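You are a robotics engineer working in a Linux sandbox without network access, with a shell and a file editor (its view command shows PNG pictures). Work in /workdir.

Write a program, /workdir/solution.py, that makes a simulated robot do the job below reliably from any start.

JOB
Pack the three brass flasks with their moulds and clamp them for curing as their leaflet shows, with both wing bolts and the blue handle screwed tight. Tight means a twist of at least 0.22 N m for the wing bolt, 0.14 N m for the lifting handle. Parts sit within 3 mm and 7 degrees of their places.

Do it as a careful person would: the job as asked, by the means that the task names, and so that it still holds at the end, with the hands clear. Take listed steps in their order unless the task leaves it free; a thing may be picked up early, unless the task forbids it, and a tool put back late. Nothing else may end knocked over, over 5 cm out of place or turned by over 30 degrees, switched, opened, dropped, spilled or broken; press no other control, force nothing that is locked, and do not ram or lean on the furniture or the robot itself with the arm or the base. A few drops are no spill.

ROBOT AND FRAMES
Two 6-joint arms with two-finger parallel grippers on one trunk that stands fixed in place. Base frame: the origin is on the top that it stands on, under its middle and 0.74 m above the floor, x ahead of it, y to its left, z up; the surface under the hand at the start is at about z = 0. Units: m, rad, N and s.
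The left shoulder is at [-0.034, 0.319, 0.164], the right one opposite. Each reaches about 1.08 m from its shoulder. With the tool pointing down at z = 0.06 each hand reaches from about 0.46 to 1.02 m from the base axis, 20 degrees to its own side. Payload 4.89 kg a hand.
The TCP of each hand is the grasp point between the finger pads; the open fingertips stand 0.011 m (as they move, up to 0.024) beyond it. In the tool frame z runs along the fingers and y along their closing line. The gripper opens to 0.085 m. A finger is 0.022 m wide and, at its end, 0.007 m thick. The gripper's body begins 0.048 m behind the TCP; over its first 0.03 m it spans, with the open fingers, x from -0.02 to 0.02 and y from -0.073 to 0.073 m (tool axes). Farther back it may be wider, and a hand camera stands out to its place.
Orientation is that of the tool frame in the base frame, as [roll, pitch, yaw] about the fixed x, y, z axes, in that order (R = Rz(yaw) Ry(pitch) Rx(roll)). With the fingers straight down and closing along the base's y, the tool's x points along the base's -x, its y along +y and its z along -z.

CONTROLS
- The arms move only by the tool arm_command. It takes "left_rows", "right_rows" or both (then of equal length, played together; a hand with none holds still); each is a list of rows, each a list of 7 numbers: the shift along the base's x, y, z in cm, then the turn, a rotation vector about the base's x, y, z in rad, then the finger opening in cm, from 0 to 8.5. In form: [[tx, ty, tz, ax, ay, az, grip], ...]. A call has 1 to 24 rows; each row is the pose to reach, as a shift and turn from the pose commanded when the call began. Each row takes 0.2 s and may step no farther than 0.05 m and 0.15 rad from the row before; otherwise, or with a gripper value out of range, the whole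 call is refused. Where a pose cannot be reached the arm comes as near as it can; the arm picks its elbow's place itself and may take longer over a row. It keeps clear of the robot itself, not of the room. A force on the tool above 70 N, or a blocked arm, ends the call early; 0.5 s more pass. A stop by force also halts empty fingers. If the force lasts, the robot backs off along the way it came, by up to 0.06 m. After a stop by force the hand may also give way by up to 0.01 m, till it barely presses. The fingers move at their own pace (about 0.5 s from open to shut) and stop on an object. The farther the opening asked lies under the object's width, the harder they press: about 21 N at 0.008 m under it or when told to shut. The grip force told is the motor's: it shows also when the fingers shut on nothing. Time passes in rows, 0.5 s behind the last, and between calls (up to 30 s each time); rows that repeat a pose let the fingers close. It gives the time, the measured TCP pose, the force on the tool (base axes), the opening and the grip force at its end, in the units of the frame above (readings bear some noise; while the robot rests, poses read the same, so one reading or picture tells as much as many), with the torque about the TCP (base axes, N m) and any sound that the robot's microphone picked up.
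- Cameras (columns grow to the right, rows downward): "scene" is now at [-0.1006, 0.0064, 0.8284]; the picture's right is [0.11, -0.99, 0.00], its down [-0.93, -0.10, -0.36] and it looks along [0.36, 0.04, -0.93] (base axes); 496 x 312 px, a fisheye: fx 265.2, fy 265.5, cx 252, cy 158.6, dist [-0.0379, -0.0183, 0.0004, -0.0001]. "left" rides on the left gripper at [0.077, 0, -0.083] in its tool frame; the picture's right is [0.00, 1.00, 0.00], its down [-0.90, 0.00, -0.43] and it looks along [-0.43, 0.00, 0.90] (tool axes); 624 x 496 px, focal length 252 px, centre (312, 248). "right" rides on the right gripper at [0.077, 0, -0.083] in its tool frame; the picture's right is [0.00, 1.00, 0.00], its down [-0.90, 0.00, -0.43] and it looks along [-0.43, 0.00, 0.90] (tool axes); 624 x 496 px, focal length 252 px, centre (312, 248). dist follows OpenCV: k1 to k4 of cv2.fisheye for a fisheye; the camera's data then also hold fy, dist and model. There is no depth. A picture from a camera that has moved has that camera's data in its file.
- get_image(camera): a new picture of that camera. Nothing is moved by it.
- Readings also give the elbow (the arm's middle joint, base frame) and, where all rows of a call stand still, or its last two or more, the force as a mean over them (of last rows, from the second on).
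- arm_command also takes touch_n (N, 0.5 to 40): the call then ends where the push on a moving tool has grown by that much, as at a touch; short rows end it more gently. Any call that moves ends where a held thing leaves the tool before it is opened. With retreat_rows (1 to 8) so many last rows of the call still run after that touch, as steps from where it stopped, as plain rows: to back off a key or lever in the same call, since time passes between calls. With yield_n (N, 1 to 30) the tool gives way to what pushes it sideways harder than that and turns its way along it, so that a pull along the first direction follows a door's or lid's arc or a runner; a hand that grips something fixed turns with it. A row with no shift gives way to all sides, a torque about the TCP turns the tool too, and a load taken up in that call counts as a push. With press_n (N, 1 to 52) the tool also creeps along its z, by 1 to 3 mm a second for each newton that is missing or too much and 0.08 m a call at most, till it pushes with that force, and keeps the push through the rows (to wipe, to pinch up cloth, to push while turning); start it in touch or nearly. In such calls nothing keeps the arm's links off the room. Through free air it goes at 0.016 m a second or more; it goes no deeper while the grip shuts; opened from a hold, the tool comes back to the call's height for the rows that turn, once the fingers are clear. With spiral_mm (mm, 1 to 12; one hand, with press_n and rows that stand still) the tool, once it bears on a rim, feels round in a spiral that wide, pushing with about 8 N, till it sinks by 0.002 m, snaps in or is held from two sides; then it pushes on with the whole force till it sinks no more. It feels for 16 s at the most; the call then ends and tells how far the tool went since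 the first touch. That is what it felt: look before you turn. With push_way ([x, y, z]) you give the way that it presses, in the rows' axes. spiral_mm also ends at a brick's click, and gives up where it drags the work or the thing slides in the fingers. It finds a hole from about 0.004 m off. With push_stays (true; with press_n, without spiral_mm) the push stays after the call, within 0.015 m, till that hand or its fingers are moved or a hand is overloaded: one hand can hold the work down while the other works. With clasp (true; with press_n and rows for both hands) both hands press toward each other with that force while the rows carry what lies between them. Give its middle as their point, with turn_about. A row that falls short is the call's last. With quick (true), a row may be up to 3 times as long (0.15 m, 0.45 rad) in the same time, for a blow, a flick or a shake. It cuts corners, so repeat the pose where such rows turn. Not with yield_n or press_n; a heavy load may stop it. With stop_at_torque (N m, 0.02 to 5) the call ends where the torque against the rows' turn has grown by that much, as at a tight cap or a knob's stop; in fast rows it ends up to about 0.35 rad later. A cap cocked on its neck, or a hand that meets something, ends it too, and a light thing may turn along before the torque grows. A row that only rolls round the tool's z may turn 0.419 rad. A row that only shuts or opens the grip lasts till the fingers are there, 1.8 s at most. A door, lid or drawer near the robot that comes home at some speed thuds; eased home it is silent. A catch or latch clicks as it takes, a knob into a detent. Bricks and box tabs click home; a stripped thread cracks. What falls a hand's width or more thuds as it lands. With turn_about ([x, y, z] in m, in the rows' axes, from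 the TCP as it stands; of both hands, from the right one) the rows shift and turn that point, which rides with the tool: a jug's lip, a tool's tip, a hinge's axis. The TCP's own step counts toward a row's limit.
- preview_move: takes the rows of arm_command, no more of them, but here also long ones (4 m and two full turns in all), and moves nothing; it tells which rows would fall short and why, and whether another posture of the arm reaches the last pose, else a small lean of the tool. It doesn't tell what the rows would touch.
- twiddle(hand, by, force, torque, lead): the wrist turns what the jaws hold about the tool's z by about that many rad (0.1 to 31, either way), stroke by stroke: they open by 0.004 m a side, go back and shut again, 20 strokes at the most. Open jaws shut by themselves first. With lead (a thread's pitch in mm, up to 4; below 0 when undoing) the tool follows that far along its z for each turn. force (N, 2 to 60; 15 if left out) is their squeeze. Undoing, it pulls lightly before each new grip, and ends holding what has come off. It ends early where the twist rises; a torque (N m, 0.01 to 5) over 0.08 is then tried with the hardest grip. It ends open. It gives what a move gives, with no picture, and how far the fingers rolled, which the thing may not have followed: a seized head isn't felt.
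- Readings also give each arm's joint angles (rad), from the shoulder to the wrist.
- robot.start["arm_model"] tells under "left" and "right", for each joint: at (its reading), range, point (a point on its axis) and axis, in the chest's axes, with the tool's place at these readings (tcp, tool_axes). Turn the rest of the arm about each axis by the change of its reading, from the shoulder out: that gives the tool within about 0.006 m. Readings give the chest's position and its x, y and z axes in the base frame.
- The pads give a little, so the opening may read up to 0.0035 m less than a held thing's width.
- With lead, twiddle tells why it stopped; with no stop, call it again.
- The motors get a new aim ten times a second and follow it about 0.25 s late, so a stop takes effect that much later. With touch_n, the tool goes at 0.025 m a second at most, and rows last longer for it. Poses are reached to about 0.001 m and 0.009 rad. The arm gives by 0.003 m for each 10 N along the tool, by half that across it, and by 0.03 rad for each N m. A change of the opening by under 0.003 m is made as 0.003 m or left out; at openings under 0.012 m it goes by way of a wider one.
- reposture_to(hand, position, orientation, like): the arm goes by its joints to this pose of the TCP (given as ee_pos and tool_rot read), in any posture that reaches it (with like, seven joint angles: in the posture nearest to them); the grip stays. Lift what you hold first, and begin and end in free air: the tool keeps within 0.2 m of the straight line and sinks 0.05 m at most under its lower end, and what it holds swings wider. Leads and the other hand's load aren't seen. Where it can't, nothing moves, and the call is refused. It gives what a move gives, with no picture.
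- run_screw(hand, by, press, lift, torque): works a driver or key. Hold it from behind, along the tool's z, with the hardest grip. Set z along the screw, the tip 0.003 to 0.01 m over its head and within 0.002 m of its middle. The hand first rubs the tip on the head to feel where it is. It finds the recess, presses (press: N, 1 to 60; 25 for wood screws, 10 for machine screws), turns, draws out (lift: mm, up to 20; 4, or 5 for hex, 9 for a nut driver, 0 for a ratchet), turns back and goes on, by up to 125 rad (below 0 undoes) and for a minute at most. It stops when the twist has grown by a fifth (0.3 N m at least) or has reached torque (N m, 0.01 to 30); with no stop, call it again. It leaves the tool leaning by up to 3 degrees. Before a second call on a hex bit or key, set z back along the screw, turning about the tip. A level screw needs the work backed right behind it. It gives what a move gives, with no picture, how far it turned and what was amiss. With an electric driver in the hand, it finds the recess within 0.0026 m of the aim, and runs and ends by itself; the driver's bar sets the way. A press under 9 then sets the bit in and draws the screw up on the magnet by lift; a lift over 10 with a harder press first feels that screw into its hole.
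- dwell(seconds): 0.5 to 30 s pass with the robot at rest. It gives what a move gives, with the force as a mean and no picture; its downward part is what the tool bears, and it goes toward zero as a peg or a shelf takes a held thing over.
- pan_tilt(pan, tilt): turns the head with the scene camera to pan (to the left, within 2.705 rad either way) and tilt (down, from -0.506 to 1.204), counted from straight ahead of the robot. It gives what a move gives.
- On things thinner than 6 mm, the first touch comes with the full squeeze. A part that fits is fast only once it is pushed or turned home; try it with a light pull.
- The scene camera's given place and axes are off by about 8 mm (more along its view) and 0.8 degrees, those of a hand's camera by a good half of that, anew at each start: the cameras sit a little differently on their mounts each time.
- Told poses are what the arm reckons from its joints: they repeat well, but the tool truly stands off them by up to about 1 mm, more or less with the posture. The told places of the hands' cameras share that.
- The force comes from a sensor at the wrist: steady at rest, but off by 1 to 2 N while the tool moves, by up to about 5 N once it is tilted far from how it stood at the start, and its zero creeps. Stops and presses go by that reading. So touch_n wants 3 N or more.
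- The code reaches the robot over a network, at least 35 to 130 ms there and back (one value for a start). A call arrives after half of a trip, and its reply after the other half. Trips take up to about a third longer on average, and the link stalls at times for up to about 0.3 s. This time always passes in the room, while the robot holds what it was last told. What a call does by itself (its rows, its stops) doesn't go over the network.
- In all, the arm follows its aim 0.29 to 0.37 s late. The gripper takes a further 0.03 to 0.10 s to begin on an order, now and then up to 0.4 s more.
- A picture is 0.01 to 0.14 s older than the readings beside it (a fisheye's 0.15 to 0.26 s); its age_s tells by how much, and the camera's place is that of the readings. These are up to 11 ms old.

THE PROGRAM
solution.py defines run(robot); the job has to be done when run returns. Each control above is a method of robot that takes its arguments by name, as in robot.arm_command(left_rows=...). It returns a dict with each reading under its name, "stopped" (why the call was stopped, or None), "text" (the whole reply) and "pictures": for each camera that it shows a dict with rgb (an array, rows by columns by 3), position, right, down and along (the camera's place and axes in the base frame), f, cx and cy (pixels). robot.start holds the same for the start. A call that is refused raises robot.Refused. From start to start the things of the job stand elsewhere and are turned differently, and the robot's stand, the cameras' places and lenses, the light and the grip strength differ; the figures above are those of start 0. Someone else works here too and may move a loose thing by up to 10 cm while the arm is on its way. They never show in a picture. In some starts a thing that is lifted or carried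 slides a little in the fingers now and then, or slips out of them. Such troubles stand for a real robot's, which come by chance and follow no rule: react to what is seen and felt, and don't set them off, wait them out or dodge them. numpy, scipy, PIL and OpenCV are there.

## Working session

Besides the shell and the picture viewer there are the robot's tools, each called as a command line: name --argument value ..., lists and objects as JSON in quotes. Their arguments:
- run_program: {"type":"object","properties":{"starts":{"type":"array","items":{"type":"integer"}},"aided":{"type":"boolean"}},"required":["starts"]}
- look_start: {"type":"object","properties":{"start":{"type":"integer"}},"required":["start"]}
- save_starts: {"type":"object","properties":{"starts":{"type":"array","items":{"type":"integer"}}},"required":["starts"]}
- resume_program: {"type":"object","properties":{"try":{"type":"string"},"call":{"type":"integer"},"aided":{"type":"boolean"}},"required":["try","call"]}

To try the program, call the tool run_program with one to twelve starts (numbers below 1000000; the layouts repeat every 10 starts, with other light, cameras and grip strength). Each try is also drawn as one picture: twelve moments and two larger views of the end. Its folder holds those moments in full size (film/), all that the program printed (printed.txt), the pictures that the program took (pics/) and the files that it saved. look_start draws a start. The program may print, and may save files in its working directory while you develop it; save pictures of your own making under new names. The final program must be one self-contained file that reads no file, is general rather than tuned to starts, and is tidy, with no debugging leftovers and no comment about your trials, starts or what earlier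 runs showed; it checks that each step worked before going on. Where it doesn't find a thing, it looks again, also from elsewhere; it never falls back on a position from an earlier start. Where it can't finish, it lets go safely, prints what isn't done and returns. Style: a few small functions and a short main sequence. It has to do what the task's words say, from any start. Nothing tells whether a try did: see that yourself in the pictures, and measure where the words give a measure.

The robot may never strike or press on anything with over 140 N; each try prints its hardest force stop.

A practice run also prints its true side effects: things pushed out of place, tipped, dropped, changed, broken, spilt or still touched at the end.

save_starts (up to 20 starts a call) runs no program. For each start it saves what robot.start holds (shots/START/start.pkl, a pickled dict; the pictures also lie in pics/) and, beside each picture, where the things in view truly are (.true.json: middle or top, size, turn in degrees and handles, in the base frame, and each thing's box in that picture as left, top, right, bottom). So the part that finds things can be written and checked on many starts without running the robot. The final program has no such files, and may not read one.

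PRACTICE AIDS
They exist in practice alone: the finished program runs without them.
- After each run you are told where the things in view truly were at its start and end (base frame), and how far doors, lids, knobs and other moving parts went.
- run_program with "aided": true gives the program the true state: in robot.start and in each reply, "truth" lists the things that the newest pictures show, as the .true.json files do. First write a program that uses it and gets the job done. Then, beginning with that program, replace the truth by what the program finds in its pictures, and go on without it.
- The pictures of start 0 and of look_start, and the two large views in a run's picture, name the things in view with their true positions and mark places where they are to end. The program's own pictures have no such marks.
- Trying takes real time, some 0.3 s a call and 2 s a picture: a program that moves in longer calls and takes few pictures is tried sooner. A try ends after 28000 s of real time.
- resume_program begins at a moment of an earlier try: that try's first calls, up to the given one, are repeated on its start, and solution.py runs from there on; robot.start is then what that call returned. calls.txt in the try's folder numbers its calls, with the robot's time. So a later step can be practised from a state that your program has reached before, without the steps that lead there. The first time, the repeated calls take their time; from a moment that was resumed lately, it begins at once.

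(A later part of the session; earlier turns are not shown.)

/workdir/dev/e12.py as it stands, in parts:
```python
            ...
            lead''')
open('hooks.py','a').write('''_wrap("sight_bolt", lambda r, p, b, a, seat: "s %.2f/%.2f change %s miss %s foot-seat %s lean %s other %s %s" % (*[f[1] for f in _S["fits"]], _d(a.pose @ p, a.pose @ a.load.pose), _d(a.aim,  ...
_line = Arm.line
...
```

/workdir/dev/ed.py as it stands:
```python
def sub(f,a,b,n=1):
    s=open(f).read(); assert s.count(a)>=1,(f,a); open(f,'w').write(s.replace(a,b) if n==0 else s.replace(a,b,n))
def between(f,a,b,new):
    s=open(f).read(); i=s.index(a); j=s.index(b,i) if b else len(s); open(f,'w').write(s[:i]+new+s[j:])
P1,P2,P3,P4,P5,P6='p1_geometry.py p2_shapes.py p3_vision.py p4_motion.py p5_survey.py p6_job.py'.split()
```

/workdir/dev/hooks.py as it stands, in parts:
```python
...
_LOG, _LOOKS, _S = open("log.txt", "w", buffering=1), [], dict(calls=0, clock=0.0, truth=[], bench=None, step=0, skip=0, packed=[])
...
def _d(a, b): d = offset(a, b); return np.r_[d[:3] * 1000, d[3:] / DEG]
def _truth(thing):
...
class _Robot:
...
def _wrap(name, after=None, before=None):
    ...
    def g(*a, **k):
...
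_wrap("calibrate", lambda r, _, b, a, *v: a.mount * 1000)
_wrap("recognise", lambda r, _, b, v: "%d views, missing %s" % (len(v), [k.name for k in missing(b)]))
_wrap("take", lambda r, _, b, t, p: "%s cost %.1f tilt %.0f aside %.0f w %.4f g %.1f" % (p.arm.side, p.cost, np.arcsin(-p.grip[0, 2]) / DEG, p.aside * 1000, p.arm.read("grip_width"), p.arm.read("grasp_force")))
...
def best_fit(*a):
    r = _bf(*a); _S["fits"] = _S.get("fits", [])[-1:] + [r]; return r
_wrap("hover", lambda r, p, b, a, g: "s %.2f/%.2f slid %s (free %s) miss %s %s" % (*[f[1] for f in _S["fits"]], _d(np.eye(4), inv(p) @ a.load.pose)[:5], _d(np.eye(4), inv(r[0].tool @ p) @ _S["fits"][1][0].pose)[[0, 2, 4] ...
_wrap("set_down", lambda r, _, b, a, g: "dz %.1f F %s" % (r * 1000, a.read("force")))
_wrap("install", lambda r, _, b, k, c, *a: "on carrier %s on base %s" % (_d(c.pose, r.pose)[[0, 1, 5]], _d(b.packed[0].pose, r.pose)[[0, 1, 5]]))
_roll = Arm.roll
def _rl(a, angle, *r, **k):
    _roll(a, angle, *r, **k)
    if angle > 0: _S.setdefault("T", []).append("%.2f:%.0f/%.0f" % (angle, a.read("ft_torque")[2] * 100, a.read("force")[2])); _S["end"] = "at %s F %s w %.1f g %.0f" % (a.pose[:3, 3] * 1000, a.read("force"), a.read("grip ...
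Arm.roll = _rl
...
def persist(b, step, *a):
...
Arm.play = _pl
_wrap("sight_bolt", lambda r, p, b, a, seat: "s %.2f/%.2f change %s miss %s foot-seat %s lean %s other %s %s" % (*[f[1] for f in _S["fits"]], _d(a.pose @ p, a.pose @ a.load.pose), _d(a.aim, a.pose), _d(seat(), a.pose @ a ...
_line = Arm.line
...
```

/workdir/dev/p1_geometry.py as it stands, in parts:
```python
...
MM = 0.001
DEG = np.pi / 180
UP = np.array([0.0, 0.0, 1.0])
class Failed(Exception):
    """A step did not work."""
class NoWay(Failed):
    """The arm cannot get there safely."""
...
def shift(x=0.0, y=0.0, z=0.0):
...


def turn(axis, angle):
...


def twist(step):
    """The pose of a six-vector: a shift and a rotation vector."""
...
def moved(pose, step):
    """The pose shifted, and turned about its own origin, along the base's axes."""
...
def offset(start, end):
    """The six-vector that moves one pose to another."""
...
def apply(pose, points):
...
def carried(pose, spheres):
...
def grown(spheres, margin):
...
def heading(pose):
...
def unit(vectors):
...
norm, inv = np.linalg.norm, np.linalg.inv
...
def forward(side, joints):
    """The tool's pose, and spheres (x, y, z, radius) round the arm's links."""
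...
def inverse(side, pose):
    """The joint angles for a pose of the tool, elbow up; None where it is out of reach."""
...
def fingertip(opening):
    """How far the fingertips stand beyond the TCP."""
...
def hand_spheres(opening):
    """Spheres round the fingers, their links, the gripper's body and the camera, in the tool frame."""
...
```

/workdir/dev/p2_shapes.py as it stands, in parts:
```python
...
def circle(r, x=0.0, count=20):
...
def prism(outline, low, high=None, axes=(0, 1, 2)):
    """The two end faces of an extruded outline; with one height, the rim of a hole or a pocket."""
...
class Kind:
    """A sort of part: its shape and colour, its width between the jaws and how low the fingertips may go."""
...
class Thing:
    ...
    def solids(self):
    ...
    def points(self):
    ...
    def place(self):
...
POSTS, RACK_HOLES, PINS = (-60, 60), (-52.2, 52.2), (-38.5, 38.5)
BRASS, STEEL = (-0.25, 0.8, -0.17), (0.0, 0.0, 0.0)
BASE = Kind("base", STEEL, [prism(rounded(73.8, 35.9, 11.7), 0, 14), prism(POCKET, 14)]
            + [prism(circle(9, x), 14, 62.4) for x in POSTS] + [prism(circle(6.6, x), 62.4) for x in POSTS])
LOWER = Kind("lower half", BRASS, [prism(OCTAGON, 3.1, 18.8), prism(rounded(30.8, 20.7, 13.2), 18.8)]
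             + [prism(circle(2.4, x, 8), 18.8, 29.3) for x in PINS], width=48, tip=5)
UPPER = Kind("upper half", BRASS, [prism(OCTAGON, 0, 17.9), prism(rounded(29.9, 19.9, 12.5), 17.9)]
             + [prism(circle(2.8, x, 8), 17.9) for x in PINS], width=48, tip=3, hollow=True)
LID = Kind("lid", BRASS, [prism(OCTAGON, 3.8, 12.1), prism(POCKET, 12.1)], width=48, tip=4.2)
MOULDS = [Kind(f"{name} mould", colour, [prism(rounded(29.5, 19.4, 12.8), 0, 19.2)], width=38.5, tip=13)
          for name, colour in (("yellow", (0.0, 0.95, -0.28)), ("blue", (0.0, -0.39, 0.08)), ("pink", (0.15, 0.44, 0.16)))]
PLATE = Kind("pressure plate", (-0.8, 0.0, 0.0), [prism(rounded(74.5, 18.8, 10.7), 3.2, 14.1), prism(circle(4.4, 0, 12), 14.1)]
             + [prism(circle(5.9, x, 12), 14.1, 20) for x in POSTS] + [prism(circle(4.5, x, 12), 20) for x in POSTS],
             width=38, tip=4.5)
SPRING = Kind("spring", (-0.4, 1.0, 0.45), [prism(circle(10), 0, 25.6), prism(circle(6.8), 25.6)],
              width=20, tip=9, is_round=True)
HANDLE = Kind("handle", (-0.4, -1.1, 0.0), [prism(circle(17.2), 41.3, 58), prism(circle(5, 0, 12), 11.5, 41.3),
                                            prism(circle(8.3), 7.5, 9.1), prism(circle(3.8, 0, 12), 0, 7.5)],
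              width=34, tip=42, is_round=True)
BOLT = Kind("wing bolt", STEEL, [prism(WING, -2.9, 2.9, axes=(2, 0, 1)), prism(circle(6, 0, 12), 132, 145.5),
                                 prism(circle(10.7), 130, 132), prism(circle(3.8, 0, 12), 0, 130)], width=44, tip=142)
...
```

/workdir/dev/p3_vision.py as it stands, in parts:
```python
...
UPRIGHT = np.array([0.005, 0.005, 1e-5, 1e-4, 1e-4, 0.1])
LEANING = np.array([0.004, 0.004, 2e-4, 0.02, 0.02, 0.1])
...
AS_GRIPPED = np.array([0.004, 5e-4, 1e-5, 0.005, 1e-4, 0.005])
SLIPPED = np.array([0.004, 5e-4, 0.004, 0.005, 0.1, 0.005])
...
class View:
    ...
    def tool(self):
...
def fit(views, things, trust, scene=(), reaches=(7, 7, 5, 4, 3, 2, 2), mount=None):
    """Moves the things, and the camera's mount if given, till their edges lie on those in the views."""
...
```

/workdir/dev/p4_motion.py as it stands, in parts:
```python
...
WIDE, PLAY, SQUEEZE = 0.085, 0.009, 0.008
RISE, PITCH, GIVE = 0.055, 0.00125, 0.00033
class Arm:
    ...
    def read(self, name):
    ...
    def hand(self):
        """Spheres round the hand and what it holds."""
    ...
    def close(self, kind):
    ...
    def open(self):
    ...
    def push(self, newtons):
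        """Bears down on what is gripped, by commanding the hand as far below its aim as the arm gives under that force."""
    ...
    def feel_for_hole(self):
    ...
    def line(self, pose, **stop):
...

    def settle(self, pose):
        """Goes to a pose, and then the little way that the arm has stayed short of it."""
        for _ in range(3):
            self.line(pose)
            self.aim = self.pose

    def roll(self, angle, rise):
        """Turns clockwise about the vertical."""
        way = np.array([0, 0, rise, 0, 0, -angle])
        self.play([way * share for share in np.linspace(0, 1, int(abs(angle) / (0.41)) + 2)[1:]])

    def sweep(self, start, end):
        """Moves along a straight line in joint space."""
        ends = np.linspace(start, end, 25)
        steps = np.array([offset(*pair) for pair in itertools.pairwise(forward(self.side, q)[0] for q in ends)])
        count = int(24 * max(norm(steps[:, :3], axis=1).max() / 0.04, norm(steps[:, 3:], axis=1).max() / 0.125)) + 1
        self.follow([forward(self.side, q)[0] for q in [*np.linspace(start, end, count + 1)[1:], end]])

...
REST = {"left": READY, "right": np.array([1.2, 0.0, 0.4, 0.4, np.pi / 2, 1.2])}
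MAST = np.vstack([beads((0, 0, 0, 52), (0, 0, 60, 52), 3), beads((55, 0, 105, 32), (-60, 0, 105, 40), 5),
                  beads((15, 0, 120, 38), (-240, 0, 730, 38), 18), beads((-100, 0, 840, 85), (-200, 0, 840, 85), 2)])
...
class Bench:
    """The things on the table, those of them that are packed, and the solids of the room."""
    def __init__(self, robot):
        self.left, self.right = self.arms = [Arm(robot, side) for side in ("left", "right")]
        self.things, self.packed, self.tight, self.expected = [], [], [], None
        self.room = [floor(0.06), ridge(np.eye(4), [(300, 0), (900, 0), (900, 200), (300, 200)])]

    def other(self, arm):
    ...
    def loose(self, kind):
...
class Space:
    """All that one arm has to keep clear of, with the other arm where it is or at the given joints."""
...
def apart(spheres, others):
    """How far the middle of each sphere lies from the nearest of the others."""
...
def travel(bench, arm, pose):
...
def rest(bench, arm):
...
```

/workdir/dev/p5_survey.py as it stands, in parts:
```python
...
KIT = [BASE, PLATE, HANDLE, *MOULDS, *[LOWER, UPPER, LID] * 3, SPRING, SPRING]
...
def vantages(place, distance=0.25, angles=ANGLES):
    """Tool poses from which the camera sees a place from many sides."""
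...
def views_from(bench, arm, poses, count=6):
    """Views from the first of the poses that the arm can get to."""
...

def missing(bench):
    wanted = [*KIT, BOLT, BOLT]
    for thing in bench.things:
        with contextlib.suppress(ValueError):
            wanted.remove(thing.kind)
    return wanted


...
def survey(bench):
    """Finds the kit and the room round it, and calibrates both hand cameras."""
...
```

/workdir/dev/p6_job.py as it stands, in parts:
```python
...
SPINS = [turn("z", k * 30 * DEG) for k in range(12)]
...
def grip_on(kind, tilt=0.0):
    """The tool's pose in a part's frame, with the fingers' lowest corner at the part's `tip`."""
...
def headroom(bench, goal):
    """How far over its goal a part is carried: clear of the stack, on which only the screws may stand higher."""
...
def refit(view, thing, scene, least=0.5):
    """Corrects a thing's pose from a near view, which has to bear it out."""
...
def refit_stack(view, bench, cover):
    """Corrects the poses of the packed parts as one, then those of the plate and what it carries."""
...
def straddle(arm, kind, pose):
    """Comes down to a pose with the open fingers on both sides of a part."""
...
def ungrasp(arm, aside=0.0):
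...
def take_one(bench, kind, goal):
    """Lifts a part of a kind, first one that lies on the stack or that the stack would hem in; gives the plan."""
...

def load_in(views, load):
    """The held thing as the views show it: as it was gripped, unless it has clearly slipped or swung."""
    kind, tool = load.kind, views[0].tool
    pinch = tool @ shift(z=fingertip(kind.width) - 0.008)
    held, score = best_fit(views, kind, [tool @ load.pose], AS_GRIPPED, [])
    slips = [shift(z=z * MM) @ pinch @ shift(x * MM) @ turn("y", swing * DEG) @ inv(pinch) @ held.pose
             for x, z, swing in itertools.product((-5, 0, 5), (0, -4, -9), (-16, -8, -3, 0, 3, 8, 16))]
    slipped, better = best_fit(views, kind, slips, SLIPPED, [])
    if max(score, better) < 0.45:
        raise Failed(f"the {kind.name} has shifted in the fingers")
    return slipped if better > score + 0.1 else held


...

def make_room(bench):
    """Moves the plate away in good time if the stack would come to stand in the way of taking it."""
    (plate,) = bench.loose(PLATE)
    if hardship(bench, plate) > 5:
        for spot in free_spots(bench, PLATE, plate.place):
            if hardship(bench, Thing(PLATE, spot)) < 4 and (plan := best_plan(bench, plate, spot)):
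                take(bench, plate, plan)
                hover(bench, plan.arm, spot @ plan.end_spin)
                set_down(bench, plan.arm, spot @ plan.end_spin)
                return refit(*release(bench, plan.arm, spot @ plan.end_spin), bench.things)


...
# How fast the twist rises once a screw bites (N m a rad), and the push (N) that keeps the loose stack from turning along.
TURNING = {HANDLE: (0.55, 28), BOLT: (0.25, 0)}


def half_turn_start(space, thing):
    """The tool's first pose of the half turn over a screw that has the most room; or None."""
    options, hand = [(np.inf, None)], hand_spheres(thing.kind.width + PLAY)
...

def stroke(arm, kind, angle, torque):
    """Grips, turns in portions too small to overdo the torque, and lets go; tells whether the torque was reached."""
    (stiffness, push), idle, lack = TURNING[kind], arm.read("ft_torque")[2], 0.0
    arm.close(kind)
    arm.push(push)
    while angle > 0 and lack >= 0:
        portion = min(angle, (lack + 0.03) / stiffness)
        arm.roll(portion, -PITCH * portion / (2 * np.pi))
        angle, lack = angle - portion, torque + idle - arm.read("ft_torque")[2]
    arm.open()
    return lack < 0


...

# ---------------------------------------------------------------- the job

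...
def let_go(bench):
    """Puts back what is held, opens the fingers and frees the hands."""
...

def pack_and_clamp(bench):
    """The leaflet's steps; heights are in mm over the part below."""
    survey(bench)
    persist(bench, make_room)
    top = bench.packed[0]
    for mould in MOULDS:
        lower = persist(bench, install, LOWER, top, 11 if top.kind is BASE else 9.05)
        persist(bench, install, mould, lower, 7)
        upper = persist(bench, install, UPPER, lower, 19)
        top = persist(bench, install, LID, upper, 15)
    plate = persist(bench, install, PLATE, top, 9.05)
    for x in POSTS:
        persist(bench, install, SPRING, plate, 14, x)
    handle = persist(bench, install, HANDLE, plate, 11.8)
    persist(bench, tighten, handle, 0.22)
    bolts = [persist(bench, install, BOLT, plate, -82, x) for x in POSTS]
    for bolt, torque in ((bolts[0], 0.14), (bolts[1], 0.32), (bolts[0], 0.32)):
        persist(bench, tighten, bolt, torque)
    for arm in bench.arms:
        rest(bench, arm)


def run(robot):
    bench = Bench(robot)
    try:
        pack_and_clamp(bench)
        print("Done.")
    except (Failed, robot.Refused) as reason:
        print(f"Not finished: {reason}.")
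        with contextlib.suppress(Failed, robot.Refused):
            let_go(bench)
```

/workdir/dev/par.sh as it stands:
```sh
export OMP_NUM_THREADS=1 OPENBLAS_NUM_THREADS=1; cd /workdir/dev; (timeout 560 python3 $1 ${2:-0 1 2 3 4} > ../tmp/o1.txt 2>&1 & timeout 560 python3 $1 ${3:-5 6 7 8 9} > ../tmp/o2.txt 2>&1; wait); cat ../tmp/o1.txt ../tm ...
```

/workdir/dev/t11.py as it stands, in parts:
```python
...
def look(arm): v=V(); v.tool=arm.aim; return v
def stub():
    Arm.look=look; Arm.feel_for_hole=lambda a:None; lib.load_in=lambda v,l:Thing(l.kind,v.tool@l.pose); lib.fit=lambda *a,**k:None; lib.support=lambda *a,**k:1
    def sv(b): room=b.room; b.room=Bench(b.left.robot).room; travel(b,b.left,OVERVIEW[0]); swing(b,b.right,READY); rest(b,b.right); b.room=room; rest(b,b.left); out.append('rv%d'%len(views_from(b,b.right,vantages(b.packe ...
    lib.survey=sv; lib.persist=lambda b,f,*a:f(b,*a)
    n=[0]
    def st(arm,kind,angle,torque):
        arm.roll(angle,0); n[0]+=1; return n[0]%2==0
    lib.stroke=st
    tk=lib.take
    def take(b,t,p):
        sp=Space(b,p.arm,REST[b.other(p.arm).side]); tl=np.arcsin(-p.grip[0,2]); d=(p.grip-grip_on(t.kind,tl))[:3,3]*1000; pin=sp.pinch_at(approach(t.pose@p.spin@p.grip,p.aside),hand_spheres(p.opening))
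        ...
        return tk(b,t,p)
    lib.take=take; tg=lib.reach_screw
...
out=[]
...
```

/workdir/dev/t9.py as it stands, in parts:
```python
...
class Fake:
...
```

View /workdir/tmp/v.png

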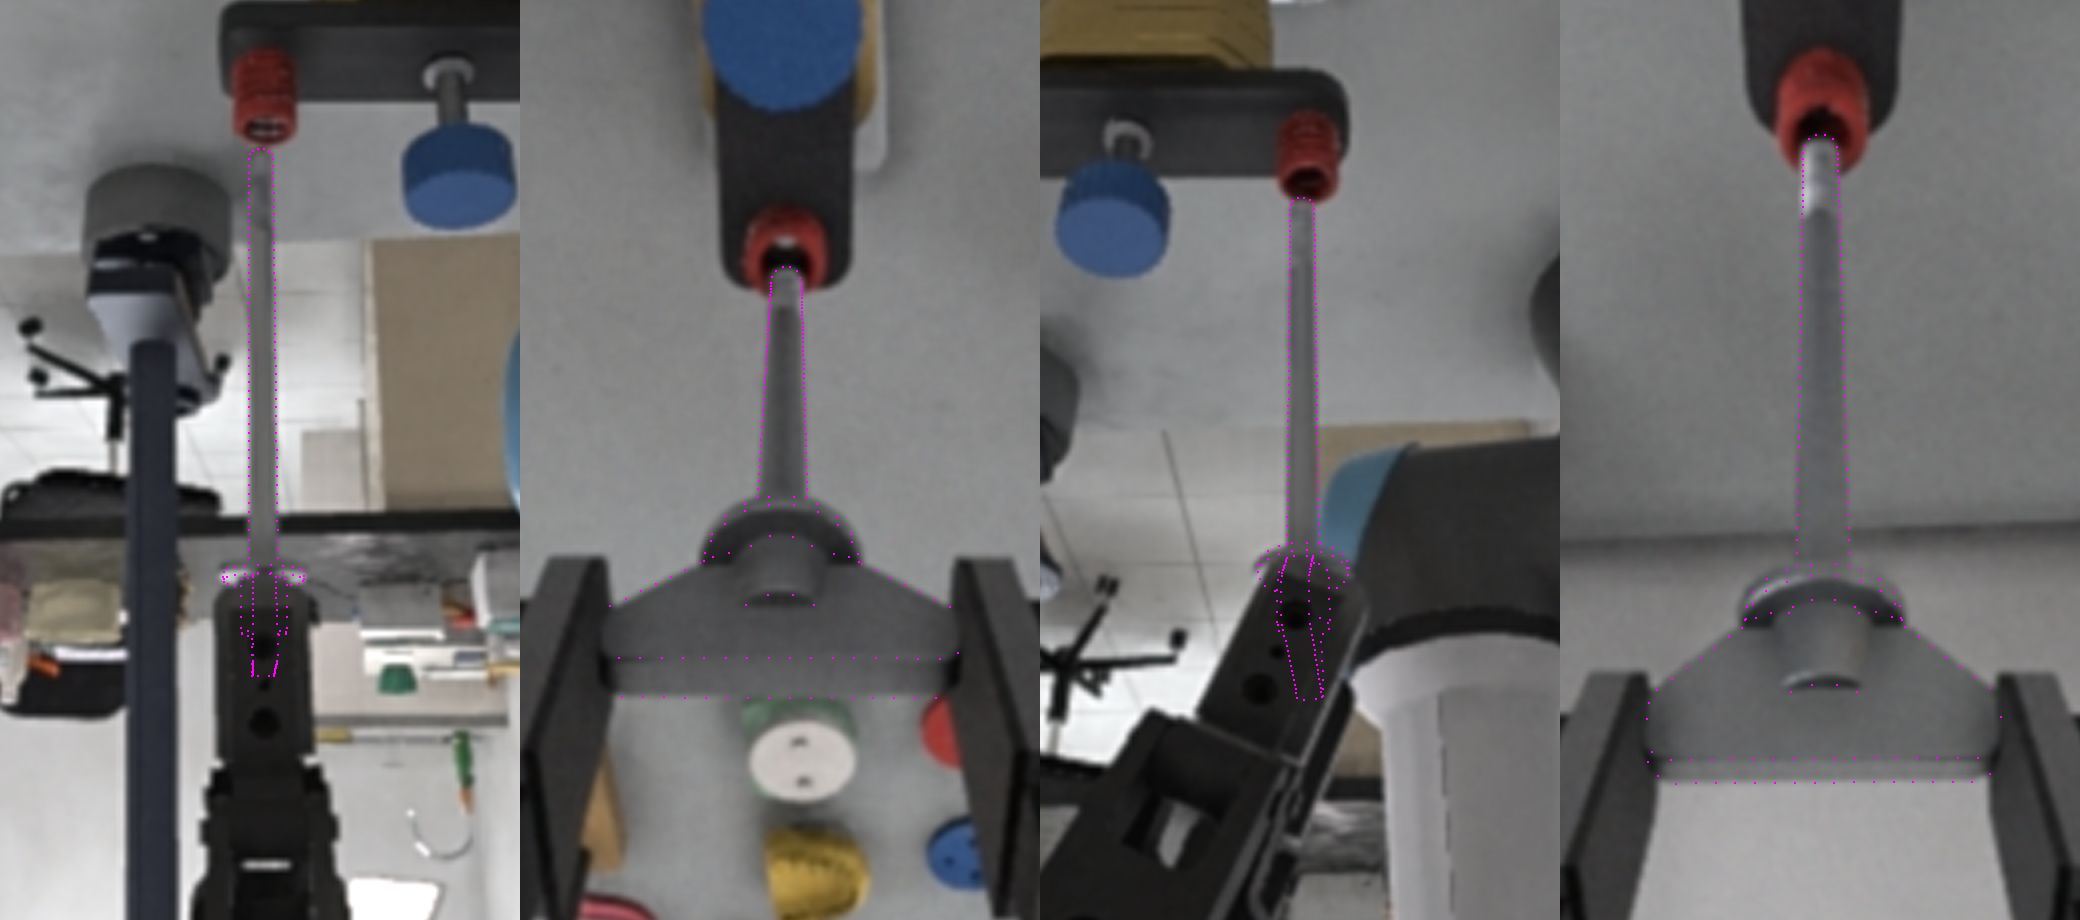

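```bash
cd /workdir/dev; cat > e13.py <<'EOF'
from ed import *
between(P4,"    def settle(self","    def roll(self","")
between(P4,"    def roll(self","    def sweep",'''    def roll(self, angle, rise=0.0):
        """Turns clockwise about the vertical."""
        way = np.array([0, 0, rise, 0, 0, -angle])
        self.play([way * share for share in np.linspace(0, 1, int(abs(angle) / 0.41) + 2)[1:]])

''')
sub(P2,'''BOLT = Kind(''','''SHAFT = Kind("bolt's shaft", STEEL, [prism(circle(3.8, 0, 12), 0, 130)])
BOLT = Kind(''')
between(P6,"def load_in(","def make_room",'''def slipped(tool, load, shifts, drops, swings):
    """Poses that a load may have got into by sliding along the pads (mm), down them (mm) and swinging (degrees)."""
    pinch = tool @ shift(z=fingertip(load.kind.width) - 0.008)
    return [shift(z=-z * MM) @ pinch @ shift(x * MM) @ turn("y", swing * DEG) @ inv(pinch) @ tool @ load.pose
            for x, z, swing in itertools.product(shifts, drops, swings)]


def sight_load(arm):
    """Measures how the load lies in the fingers: as it was gripped, unless it has clearly slipped. Gives the view."""
    view, load = arm.look(), arm.load
    held, score = best_fit([view], load.kind, [view.tool @ load.pose], AS_GRIPPED, [])
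    load.pose = inv(view.tool) @ held.pose
    slips = slipped(view.tool, load, (-5, 0, 5), (0, 4, 9), (-16, -8, -3, 0, 3, 8, 16))
    held, better = best_fit([view], load.kind, slips, SLIPPED, [])
    if max(score, better) < 0.45:
        raise Failed(f"the {load.kind.name} has shifted in the fingers")
    if better > score + 0.1:
        load.pose = inv(view.tool) @ held.pose
    return view


def collar_near(bench, place):
    """Where the plate's collar nearest to a place is, seen from above."""
    plate = next(part for part in bench.packed if part.kind is PLATE)
    collars = apply(plate.pose, np.outer(POSTS, [MM, 0, 0]))[:, :2]
    return collars[norm(collars - place[:2], axis=1).argmin()]


def sight_bolt(bench, arm):
    """Measures how a bolt hangs over its collar; each of two cameras tells that across its line of sight."""
    bolt = arm.aim @ arm.load.pose
    angles = [(heading(arm.aim) / DEG + way * yaw, tilt) for yaw in (90, 120, 60, 140, 40) for way in (1, -1) for tilt in (40, 25)]
    aside, own = *views_from(bench, bench.other(arm), vantages(bolt[:3, 3], 0.3, angles), 1), arm.look()
    rest(bench, bench.other(arm))
    shaft, score = best_fit([aside], SHAFT, slipped(own.tool, arm.load, [0], [0], range(-21, 22, 3)), LEANING, [])
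    if score < 0.45:
        raise Failed("the wing bolt has shifted in the fingers")
    sides, readings, height = [], [], shaft.place[2]
    for view in (aside, own):
        fit([view], [shaft], LEANING)
        refit_stack(view, bench, Thing(BOLT, shaft.pose))
        sides.append(unit(np.cross(UP, shaft.place - view.pose[:3, 3]))[:2])
        readings.append(sides[-1] @ np.c_[shaft.place[:2] - collar_near(bench, shaft.place), shaft.pose[:2, 2]])
    foot, lean = np.linalg.solve(sides, readings).T
    arm.load.pose = inv(own.tool) @ twist([*collar_near(bench, shaft.place) + foot, height, -lean[1], lean[0], 0]) \\
        @ turn("z", heading(bolt))


def hover(bench, arm, goal):
    travel(bench, arm, shift(z=headroom(bench, goal)) @ goal @ inv(arm.load.pose))


def set_down(bench, arm, goal):
    """Lowers the load to its goal, and tells whether it bears there. A bolt draws the plate into line on its way."""
    kind, pose = arm.load.kind, goal @ inv(arm.load.pose)
    entry = shift(*collar_near(bench, goal[:3, 3]) - goal[:2, 3]) @ pose if kind is BOLT else pose
    arm.line(shift(z=headroom(bench, goal) - 0.008) @ entry)
    if kind is BOLT:
        if arm.line(shift(z=0.014) @ entry, touch_n=6):
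            return False
        arm.line(shift(z=0.01) @ pose)
    bears = arm.line(shift(z=-0.006) @ pose, touch_n=8)
    if kind is HANDLE and arm.pose[2, 3] - pose[2, 3] > 0.001:
        arm.feel_for_hole()
    return bears and arm.pose[2, 3] - pose[2, 3] < {SPRING: 0.008, BOLT: 0.003}.get(kind, 0.0018)


def release(bench, arm, goal):
    """Lets go of the load at its goal; gives a view of it, and the thing."""
    thing = Thing(arm.load.kind, goal)
    bench.things.append(thing)
    ungrasp(arm)
    return arm.look(), thing


def seat_for(carrier, z, x, base):
    """A part's pose on its carrier; flask parts use the play between them to keep the stack over the base."""
    pose = carrier.pose @ shift(x * MM, 0, z * MM)
    drift = offset(pose, base.pose) * [1, 1, 0, 0, 0, 0]
    drift[5] = (heading(base.pose) - heading(pose) + np.pi / 2) % np.pi - np.pi / 2
    play = np.array([0.7 * MM] * 3 + [1.0 * DEG] * 3) * (carrier.kind not in (BASE, PLATE))
    return moved(pose, np.clip(0.6 * drift, -play, play))


def sits(thing, seat):
    miss = norm(thing.points.mean(0) - Thing(thing.kind, seat).points.mean(0))
    skew = 0.0 if thing.kind.is_round or thing.kind is BOLT else np.sin(heading(thing.pose) - heading(seat))
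    return miss < (0.0045 if thing.kind is BOLT else 0.003) and max(norm(thing.pose[:2, 2]), abs(skew)) < np.sin(4 * DEG)


def insert(bench, kind, seat):
    """Takes a part and lowers it into its seat, a little aside if it catches; gives it as it is seen to lie."""
    plan = take_one(bench, kind, seat())
    arm, spin = plan.arm, plan.end_spin
    for aside in [(0, 0), (0, 0), *circle(0.0012, count=4)]:
        hover(bench, arm, seat() @ spin)
        if kind is BOLT:
            sight_bolt(bench, arm)
        else:
            refit_stack(sight_load(arm), bench, Thing(kind, arm.aim @ arm.load.pose))
        above = arm.aim
        if set_down(bench, arm, seat() @ spin @ shift(*aside)):
            view, thing = release(bench, arm, seat() @ spin)
            refit_stack(view, bench, thing)
            refit(view, thing, bench.things, 0.4)
            return thing
        arm.line(shift(z=above[2, 3] - arm.aim[2, 3]) @ arm.aim)
    raise Failed(f"the {kind.name} does not go into its place")


def install(bench, kind, carrier, z, x=0):
    """Sees to it that a part of a kind sits on its carrier, z mm up and x mm along."""
    seat = functools.partial(seat_for, carrier, z, x, bench.packed[0])
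    bench.expected = Thing(kind, seat())
    thing = next((thing for thing in bench.loose(kind) if sits(thing, seat())), None) or insert(bench, kind, seat)
    if not sits(thing, seat()):
        raise Failed(f"the {kind.name} lies askew")
    bench.packed.append(thing)
    return thing


''')
sub(P6,'''                set_down(bench, plan.arm, spot''','''                sight_load(plan.arm)
                set_down(bench, plan.arm, spot''')
between(P6,"def stroke(","# ---------------------------------------------------------------- the job",'''def find_screw(view, thing):
    """Corrects a screw's pose, however it is turned, from a view from just above."""
    poses = [thing.pose @ turn("z", yaw) for yaw in np.arange(0, np.pi, 15 * DEG)]
    seen, score = best_fit([view], thing.kind, poses, LEANING if thing.kind is BOLT else UPRIGHT, [])
    if score < 0.5:
        raise Failed(f"the {thing.kind.name} is not where it should be")
    thing.pose = shift(*seen.points.mean(0)[:2], thing.place[2]) @ turn("z", heading(seen.pose))


def reach_screw(bench, thing):
    """Straddles a screw with the arm that has room to turn it; gives the arm and the turn that is left."""
    for arm in bench.arms:
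        start = half_turn_start(Space(bench, arm, REST[bench.other(arm).side]), thing)
        if start is not None:
            rest(bench, bench.other(arm))
            arm.opening = thing.kind.width + PLAY
            travel(bench, arm, shift(z=RISE) @ start)
            find_screw(arm.look(), thing)
            lead = 0.0 if thing.kind.is_round else (heading(start) - heading(thing.pose)) % np.pi
            arm.roll(lead)
            straddle(arm, thing.kind, shift(*thing.place[:2] - start[:2, 3]) @ start @ turn("z", lead))
            return arm, np.pi - lead
    raise NoWay(f"there is no room to turn the {thing.kind.name}")


def stroke(arm, kind, angle, torque):
    """Grips, turns in portions too small to overdo the torque, and lets go; tells whether the torque was reached."""
    (stiffness, push), idle, lack = TURNING[kind], arm.read("ft_torque")[2], 0.0
    arm.close(kind)
    arm.push(push)
    while angle > 0 and lack >= 0:
        portion = min(angle, (lack + 0.03) / stiffness)
        arm.roll(portion, -PITCH * portion / (2 * np.pi))
        angle, lack = angle - portion, torque + idle - arm.read("ft_torque")[2]
    drag = arm.read("force")
    arm.open()
    arm.line(shift(*CENTRING * (drag - arm.read("force"))[:2]) @ arm.aim)
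    return lack < 0


def tighten(bench, thing, torque):
    """Screws a thing down by half turns till it takes the torque."""
    arm, angle = reach_screw(bench, thing)
    for _ in range(18):
        tight = stroke(arm, thing.kind, angle, torque)
        thing.pose = arm.aim @ inv(grip_on(thing.kind))
        if tight:
            bench.torques[thing] = torque
            return ungrasp(arm)
        arm.roll(-np.pi)
        angle = np.pi
    raise Failed(f"the {thing.kind.name} does not come tight")


''')
sub(P6,"TURNING = {HANDLE: (0.55, 28), BOLT: (0.25, 0)}","""TURNING = {HANDLE: (0.55, 28), BOLT: (0.25, 0)}
# The torques aimed at (N m): what is asked for, the thread's friction and a margin.
SNUG, TIGHT = 0.14, {HANDLE: 0.22, BOLT: 0.32}
# How far the hand follows the sideways drag of a screw that it turns off centre (m a N).
CENTRING = 0.00012""")
sub(P4,"self.things, self.packed, self.tight, self.expected = [], [], [], None","self.things, self.packed, self.torques, self.expected = [], [], {}, None")
between(P6,"def pack_and_clamp",None,'''def pack_and_clamp(bench):
    """The leaflet's steps; heights are in mm over the part below."""
    survey(bench)
    persist(bench, make_room)
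    top = base = bench.packed[0]
    for mould in MOULDS:
        lower = persist(bench, install, LOWER, top, 11 if top is base else 9.05)
        persist(bench, install, mould, lower, 7)
        upper = persist(bench, install, UPPER, lower, 19)
        top = persist(bench, install, LID, upper, 15)
    plate = persist(bench, install, PLATE, top, 9.05)
    for x in POSTS:
        persist(bench, install, SPRING, plate, 14, x)
    handle = persist(bench, install, HANDLE, plate, 11.8)
    persist(bench, tighten, handle, TIGHT[HANDLE])
    first, second = [persist(bench, install, BOLT, base, 58, x) for x in POSTS]
    for bolt, torque in ((first, SNUG), (second, TIGHT[BOLT]), (first, TIGHT[BOLT])):
        persist(bench, tighten, bolt, torque)
    for arm in bench.arms:
        rest(bench, arm)


def undone(bench):
    """What is still to be done, in words."""
    to_place = [kind.name for kind in missing(bench.packed) if kind is not BASE]
    to_tighten = [part.kind.name for part in bench.packed if bench.torques.get(part, 0) < TIGHT.get(part.kind, 0)]
    return f"Not in place: {', '.join(to_place) or 'nothing'}. In place but not tight: {', '.join(to_tighten) or 'nothing'}."


def run(robot):
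    bench = Bench(robot)
    try:
        pack_and_clamp(bench)
        print("Done.")
    except (Failed, robot.Refused) as reason:
        with contextlib.suppress(Failed, robot.Refused):
            let_go(bench)
        print(f"Stopped: {reason}. {undone(bench)}")
''')
sub(P5,'''def missing(bench):
    wanted = [*KIT, BOLT, BOLT]
    for thing in bench.things:''','''def missing(things):
    wanted = [*KIT, BOLT, BOLT]
    for thing in things:''')
sub(P5,"missing(bench)","missing(bench.things)",0)
H='hooks.py'
sub(H,"missing(b)","missing(b.things)")
between(H,'_wrap("hover"','_wrap("install"','''_wrap("sight_load", lambda r, p, a: "s %.2f/%.2f slid %s (free %s) miss %s %s" % (*[f[1] for f in _S["fits"]], _d(np.eye(4), inv(p) @ a.load.pose)[:5], _d(np.eye(4), inv(r.tool @ p) @ _S["fits"][1][0].pose)[[0, 2, 4]], _d(a.aim, r.tool)[:3], _truth(Thing(a.load.kind, r.tool @ a.load.pose))), lambda a: a.load.pose)
_wrap("set_down", lambda r, _, b, a, g: "%s miss %s F %s" % (r, _d(g, a.pose @ a.load.pose), a.read("force")))
_wrap("find_screw", lambda r, p, v, t: "s %.2f moved %s %s" % (_S["fits"][-1][1], _d(p, t.pose)[[0, 1, 5]], _truth(t)), lambda v, t: t.pose)
''')
between(H,'_wrap("sight_bolt"',None,'''_wrap("sight_bolt", lambda r, p, b, a: "s %.2f change %s other %s %s" % (_S["fits"][-1][1], _d(a.pose @ p, a.pose @ a.load.pose), b.other(a).side, _truth(Thing(BOLT, a.pose @ a.load.pose))), lambda b, a: a.load.pose)
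''')
sub(H,'''    if angle > 0: _S.setdefault''','''    if angle > 0 and a.gripping: _S.setdefault''')
sub(H,'''"%.2f:%.0f/%.0f" % (angle, a.read("ft_torque")[2] * 100, a.read("force")[2])''','''"%.0f" % (a.read("ft_torque")[2] * 100)''')
sub('t11.py',"lib.load_in=lambda v,l:Thing(l.kind,v.tool@l.pose);","lib.sight_load=lambda a:a.look(); lib.find_screw=lambda v,t:None; lib.sight_bolt=sb;")
sub('t11.py',"def stub():",'''def sb(bench,arm):
    bolt = arm.aim @ arm.load.pose
    angles = [(heading(arm.aim) / DEG + way * yaw, tilt) for yaw in (90, 120, 60, 140, 40) for way in (1, -1) for tilt in (40, 25)]
    v=views_from(bench, bench.other(arm), vantages(bolt[:3, 3], 0.3, angles), 1)[0]; rest(bench,bench.other(arm))
    out.append('side%+.0f'%(((heading(v.tool)-heading(arm.aim))/DEG+180)%360-180))
def stub():
    sd=lib.set_down; lib.set_down=lambda *a:sd(*a) or True''')
EOF
python3 e13.py; sed -n 1,40p t9.py; bash par.sh t11.py
```

```text
import os; os.environ['PARTS']='p1_geometry p2_shapes p3_vision p4_motion p5_survey p6_job'
from lib import *
class Fake:
    def __init__(s,start):
        s.start=dict(pickle.load(open(f'../shots/{start}/start.pkl','rb'))); s.start.pop('pictures',None); s.r=dict(s.start); s.t=0; s.cmd={}
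        for side in('left','right'):
            P=shift(*s.r[side+'_ee_pos']); P[:3,:3]=Rotation.from_euler('xyz',s.r[side+'_tool_rot']).as_matrix(); s.cmd[side]=P
    def arm_command(s,**kw):
        for side in('left','right'):
            if side+'_rows' in kw:
                rows=np.array(kw[side+'_rows']); assert len(rows)<=24; P=[s.cmd[side]]+[moved(s.cmd[side],r[:6]/[100,100,100,1,1,1]) for r in rows]
                for a,b in zip(P,P[1:]): d=offset(a,b); assert norm(d[:3])<.05 and (norm(d[3:])<.15 or norm(d[3:5])<1e-3),d
                P=s.cmd[side]=P[-1]; q=inverse(side,P); assert q is not None
                s.r.update({side+'_ee_pos':P[:3,3],side+'_tool_rot':Rotation.from_matrix(P[:3,:3]).as_euler('xyz'),side+'_joint angles':np.insert(q,2,0),side+'_grip_width':rows[-1,6]/100+(.008 if s.bench and getattr(s.bench,side).gripping else 0),'stopped':None}); s.t+=.2*len(rows)+.6
        return dict(s.r)
    bench=None
    def get_image(s,camera): return {'pictures':{camera:s.pics.pop(0) if s.pics else s.blank}}
if __name__=='__main__':
  W={}
  for s in map(int,sys.argv[1:]):
    L=pickle.load(open(f'../runs/006_start{s}/log.pkl','rb')); R=Fake(s); R.pics=[r['pictures']['left'] for t,r in L if t in('survey','calib')]; R.blank=R.pics[-1]; b=Bench(R); t0=time.time()
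    cal=calibrate
    def calibrate(bench,arm,views=()):
        if arm.side=='left': cal(bench,arm,views); print(' left t %.0f'%R.t,end='')
        else: rest(bench,bench.left); print(' right views',len(views_from(bench,arm,vantages(bench.packed[0].place),9)),end='')
    survey(b); calibrate=cal
    T=true_things(s); KEY={'base':'base','lower half':'lower','upper half':'upper','lid':'lid','pressure plate':'plate'}
    err=[min(norm(np.array(t['centre'][:2])-th.place[:2]) for t in T if KEY[th.kind.name] in t['name'])*1000 for th in b.things if th.kind.name in KEY]
    print('\n',s,len(b.things),'mount',(b.left.mount*1000).round(1),'err %.1f/%.1f'%(np.mean(err),max(err)),'wall,board,others',[round(float(np.abs(r[:20,3]).min()),3) for r in b.room[1:]],b.room[2][3].round(3),'t %.0f cpu %.0f'%(R.t,time.time()-t0))
    pickle.dump(([(t.kind.name,t.pose) for t in b.things],b.room),open(f'../tmp/world{s}.pkl','wb'))
0 ok t 474 cpu 23 rv7 low yel upp lid-16(6) low blu upp lid+8 low pin-8 upp lid pre-48 spr spr han+8(7) turn:l win side+90 win+24 side-90 turn:l turn:l turn:l
1 ok t 419 cpu 21 rv4 low yel-8 upp lid+8 low blu upp lid+8 low pin upp lid pre+24 spr spr han(3) turn:l win side+90 win+16 side-90 turn:l turn:l turn:l
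2 ok t 417 cpu 22 rv4 low+8^ yel upp lid+16 low blu upp lid-8 low pin upp lid-16 pre spr spr han+8(7) turn:l win+8 side-90 win+24 side-90 turn:l turn:l turn:l
3 ok t 442 cpu 21 rv7 low yel-8 upp lid+16 low blu-8 upp lid+8 low pin upp lid pre spr spr han+8(7) turn:l win side+90 win+24 side-120 turn:l turn:l turn:l
4 ok t 420 cpu 21 rv4 low yel upp lid+8 low blu upp lid+8 low pin-8 upp lid pre spr+8 spr han+8(6) turn:l win side-90 win+24 side-120 turn:l turn:l turn:l
5 ok t 418 cpu 22 rv4 low yel upp lid+16 low blu upp lid low pin+32 upp lid pre-8 spr spr han(3) turn:l win side-90 win+16 side-120 turn:l turn:l turn:l
6 FAIL there is no room to take the upper half t 252 cpu 21 rv8 low yel upp-24 lidR low blu upp lidR-24 low pin
7 ok t 456 cpu 22 rv7 low-24 yel upp+8 lid+32 low blu upp lid low pin upp lid pre-8 spr spr han+8(6) turn:l win side+90 win+24 side-120 turn:l turn:l turn:l
8 ok t 435 cpu 21 rv7 low+16 yel upp lid+8s(13) low blu upp lid low pin upp lid+8 pre-24 spr spr han+8(7) turn:l win side+90 win+24 side-120 turn:l turn:l turn:l
9 ok t 430 cpu 20 rv4 low+32x12 yel upp lid+16 low blu upp lid low pin upp lid pre spr spr han+8(6) turn:l win side+90 win+24 side-90 turn:l turn:l turn:l
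```

```bash
cd /workdir/dev; cat > t22.py <<'EOF'
from t11 import *
import t12
def worst(b,sp,pose,h):
    q=inverse(sp.side,pose)
    if q is None: return (0,'x')
    tool,links=forward(sp.side,q); hand=carried(tool,h); own=np.vstack([hand,links])
    H=np.maximum(sp.solids[...,:3]@own[:,:3].T+sp.solids[...,3:],0); g=np.hypot(H[:,:20].max(1),H[:,20:].max(1))-1.1*own[:,3]
    names=['table','wall','board','others'][:len(b.room)]+[t.kind.name[:3] for t in b.things for _ in t.kind.solids]
    i,j=np.unravel_index(g.argmin(),g.shape); a=apart(own,sp.spheres)-1.1*own[:,3]; c=apart(hand,sp.pedestal)-1.1*hand[:,3]; d=apart(hand,grown(links[:20],.022))-1.1*hand[:,3]
    v,n,j=min((g.min(),names[i],j),(a.min(),'robot%d'%(cdist(own[a.argmin()][None,:3],sp.spheres[:,:3])-sp.spheres[:,3]).argmin(),a.argmin()),(c.min(),'ped',c.argmin()),(d.min(),'self',d.argmin()))
    part='link%d'%(j-len(hand)) if j>=len(hand) else 'body' if j<10 else 'cam' if j<16 else 'fin%d'%((j-16)%46)
    return v,'%s/%s %.0f'%(n,part,v*1000)
stub(); R=Fake(6); b=load(6,R)
for t in b.things: print(t.kind.name,t.place.round(3),'%.0f'%(heading(t.pose)/DEG))
try: pack_and_clamp(b)
except Failed as e: print(e)
(t,)=b.loose(UPPER); print(t.place,heading(t.pose)/DEG,len(MAST))
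for arm in b.arms:
    sp=Space(b,arm,REST[b.other(arm).side])
    for k in (0,6):
      for x in (0,12,-12): print(arm.side[0],k,x,' | '.join('%+d %s'%(tl,worst(b,sp,P,hand_spheres(t.kind.width+PLAY))[1]) for tl in range(-48,49,8) if inverse(arm.side,P:=t.pose@SPINS[k]@shift(x*MM)@grip_on(t.kind,tl*DEG)) is not None))
EOF
python3 t22.py
```

```text
pink mould [ 0.149 -0.171  0.   ] -109
lower half [ 0.28  -0.206 -0.   ] -103
lower half [ 0.179 -0.295 -0.   ] -97
upper half [ 0.473 -0.292 -0.   ] -90
base [ 0.285 -0.362  0.   ] -79
blue mould [ 0.441 -0.089  0.   ] -95
upper half [ 0.191 -0.494  0.   ] -86
lower half [ 0.383 -0.2   -0.   ] -88
upper half [ 0.277 -0.512  0.   ] -84
yellow mould [ 0.324 -0.093  0.   ] -105
pressure plate [ 0.399 -0.361 -0.   ] -87
lid [ 0.488 -0.414 -0.   ] -83
handle [ 0.448 -0.557  0.027] -177
lid [ 0.309 -0.627 -0.   ] -101
spring [ 0.476 -0.211 -0.   ] -176
spring [ 0.467 -0.164  0.   ] 180
lid [ 0.179 -0.65   0.   ] -74
rack [ 0.449 -0.558  0.   ] -112
wing bolt [ 0.468 -0.509  0.004] -112
wing bolt [ 0.429 -0.606  0.004] -112
there is no room to take the upper half
[ 0.1907 -0.4935  0.    ] -85.9193166451103 28
l 0 0 -48 robot30/fin27 -34 | -40 robot30/fin27 -34 | -32 robot30/fin27 -31 | -24 robot30/fin27 -26 | -16 robot30/fin27 -20 | -8 robot30/fin27 -12
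l 0 12 -48 robot30/fin27 -31 | -40 robot30/fin27 -30 | -32 robot30/fin27 -26 | -24 robot30/fin27 -20 | -16 robot30/fin27 -12 | -8 robot12/link15 -17
l 0 -12 -48 robot30/fin41 -36 | -40 robot30/fin27 -36 | -32 robot30/fin27 -35 | -24 robot30/fin27 -32 | -16 robot30/fin27 -27 | -8 robot30/fin27 -20 | +0 robot12/link15 -23
l 6 0 +8 robot30/fin41 -12 | +16 robot30/fin41 -20 | +24 robot30/fin41 -26 | +32 robot30/fin41 -31 | +40 robot30/fin41 -34 | +48 robot30/fin41 -34
l 6 12 +0 robot12/link15 -23 | +8 robot30/fin41 -20 | +16 robot30/fin41 -27 | +24 robot30/fin41 -32 | +32 robot30/fin41 -35 | +40 robot30/fin41 -36 | +48 robot30/fin27 -36
l 6 -12 +8 robot12/link15 -17 | +16 robot30/fin41 -12 | +24 robot30/fin41 -20 | +32 robot30/fin41 -26 | +40 robot30/fin41 -30 | +48 robot30/fin41 -31
r 0 0 
r 0 12 
r 0 -12 
r 6 0 -48 self/cam -3 | -40 self/cam -22 | -32 self/cam -41 | -24 self/cam -58
r 6 12 -48 self/cam -15 | -40 self/cam -34 | -32 self/cam -53 | -24 self/cam -70
r 6 -12 -48 wall/body -12 | -40 self/cam -10 | -32 self/cam -29 | -24 self/cam -47
```

```bash
cd /workdir; ls runs/012_start6 runs/014_start6 shots/6/pics; cut -c1-200 runs/012_start6/log.txt | tail -30; cut -c1-250 runs/014_start6/printed.txt | head -50
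```

```text
runs/012_start6:
calls.txt
film
film.png
log.txt
looks.pkl
pics
printed.txt
solution.py
state0040.pkl
state0056.pkl
state0111.pkl

runs/014_start6:
calls.txt
film
film.png
printed.txt
solution.py

shots/6/pics:
000_left.json
000_left.png
000_left.true.json
000_right.json
000_right.png
000_right.true.json
000_scene.json
000_scene.png
000_scene.true.json
  73  162.1 set_down left 0.0018 False dz 6.0 F [-0.3  1.3 -0.9] True
  75  163.6 hover left s 0.81 slid [ 0.1 -0.   0.1  0.  -0.   0. ] miss [-0.2 -0.7  0.6 -0.  -0.  -0. ] err [-0.7  0.1 -5.2] yaw 0.0 tilt 2
  75  163.6 refit base 0.35 s 0.76 moved [-0.1  0.1 -0. ] err [-0.6 -1.2  0.2] yaw 0.1 tilt 0
  75  163.6 refit lower half 0.35 s 0.71 moved [-0.2  0.3  0.3] err [-0.8  0.2 -0.3] yaw 0.4 tilt 0
  78  168.8 set_down left 0.0018 False dz 5.7 F [-0.1  0.5 -0.5] True
  82  176.6 set_down left inf True dz -0.9 F [0.  0.2 1.4] True
  97  199.4 recognise 6 views, missing []
  99  212.8 refit yellow mould s 0.71 moved [ 0.3 -0.2 -0.5] err [-0.1 -1.3 -3.4] yaw -0.1 tilt 0
 103  219.8 take yellow mould left cost 0.4 tilt -0 aside 0 w 0.0384 g 40.9
 106  223.2 hover left s 0.78 slid [ 0.1  0.3 -1.4  0.   1.2  0. ] miss [-0.4 -0.6 -0.5  0.   0.1  0.1] err [-0.6 -2.  -4. ] yaw -0.4 tilt 0
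 106  223.2 refit base 0.35 s 0.77 moved [0.2 0.6 0.2] err [-0.4 -0.7  0.2] yaw 0.3 tilt 0
 106  223.2 refit lower half 0.35 s 0.67 moved [ 0.3 -1.2 -0.2] err [-0.5 -1.  -0.3] yaw 0.2 tilt 0
 108  227.6 set_down left 0.0018 True dz -0.3 F [0.2 0.  0.8] True
 111  229.7 refit yellow mould s 0.82 moved [ 0.4 -0.1  0.2] err [-0.1 -1.1 -3.4] yaw 0.4 tilt 0
 111  229.7 == install upper half lower half 19
 118  251.3 refit upper half s 0.78 moved [1.1 1.1 1. ] err [ 0.4 -0.6 -0. ] yaw 0.5 tilt 0
 119  252.7 take  upper half  FAILED the right arm fell short
 136  280.3 recognise 6 views, missing []
 142  306.1 refit upper half s 0.77 moved [1.5 1.1 0.5] err [ 0.6 -0.5 -0. ] yaw 0.4 tilt 0
 143  307.6 take  upper half  FAILED the right arm fell short
 160  335.3 recognise 6 views, missing []
 166  361.3 refit upper half s 0.77 moved [1.2 1.1 0.9] err [ 0.5 -0.5 -0. ] yaw 0.5 tilt 0
 167  362.7 take  upper half  FAILED the right arm fell short
 184  390.0 recognise 6 views, missing []
 190  415.9 refit upper half s 0.78 moved [1.3 1.5 0.5] err [ 0.4 -0.3 -0. ] yaw 0.4 tilt 0
 191  417.4 take  upper half  FAILED the right arm fell short
 207  443.4 recognise 6 views, missing []
 213  469.7 refit upper half s 0.77 moved [1.1 1.1 0.8] err [ 0.5 -0.5 -0. ] yaw 0.5 tilt 0
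 214  471.3 take  upper half  FAILED the right arm fell short
 216  473.2 end
left [0.3476, 0.2854, 0.6892] [-3.136, 0.0, -3.14] [-0.002, -0.009, 0.0, 0.517, 0.508, 1.566, 0.0] [0.057, 0.4129, 0.5891]
right [0.1925, -0.5109, 0.0812] [3.138, -0.696, 1.637] [-1.539, -0.339, 0.0, 2.548, 1.513, 1.59, -0.026] [0.062, -0.2791, 0.565]
right hand would fall short: row 4, 5, 6, 7, 8, 9, 10, 11 (row 4: the arm would meet the robot's body; short by 0.004 m and 0.0 rad; no clear posture reaches the last pose from here; it does with the tool turned by [-0.017, 0.192, 0.175] rad about th
clock: 252.2
left_ee_pos: [0.3476, 0.2855, 0.6892]
left_tool_rot: [-3.136, 0.0, -3.14]
left_force: [0.5, -0.3, -0.1]
left_ft_torque: [0.04, 0.05, -0.03]
left_grip_width: 0.0472
left_grasp_force: 0.1
left_joint angles: [-0.002, -0.009, 0.0, 0.517, 0.508, 1.566, 0.0]
left_elbow: [0.057, 0.4129, 0.5891]
right_ee_pos: [0.1924, -0.5116, 0.0664]
right_tool_rot: [3.138, -0.696, 1.637]
right_force: [1.3, 0.2, -1.0]
right_ft_torque: [-0.04, 0.08, 0.11]
right_grip_width: 0.0572
right_grasp_force: 0.0
right_joint angles: [-1.538, -0.297, 0.0, 2.573, 1.58, 1.59, -0.026]
right_elbow: [0.063, -0.295, 0.57]
right hand out of reach, approached as far as the arm can: row 1 (row 1: the arm would meet the robot's body; short by 0.02 m and 0.0 rad)
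right joints allow a turn about the tool's z of: [0.873, -0.698]
chest position: [-0.0001, 0.0001, 0.1641]
chest axes: [[1.0, 0.0, 0.0], [0.0, 1.0, 0.0], [0.0, 0.0, 1.0]]
head pan, tilt: [-0.471, 1.138]
```

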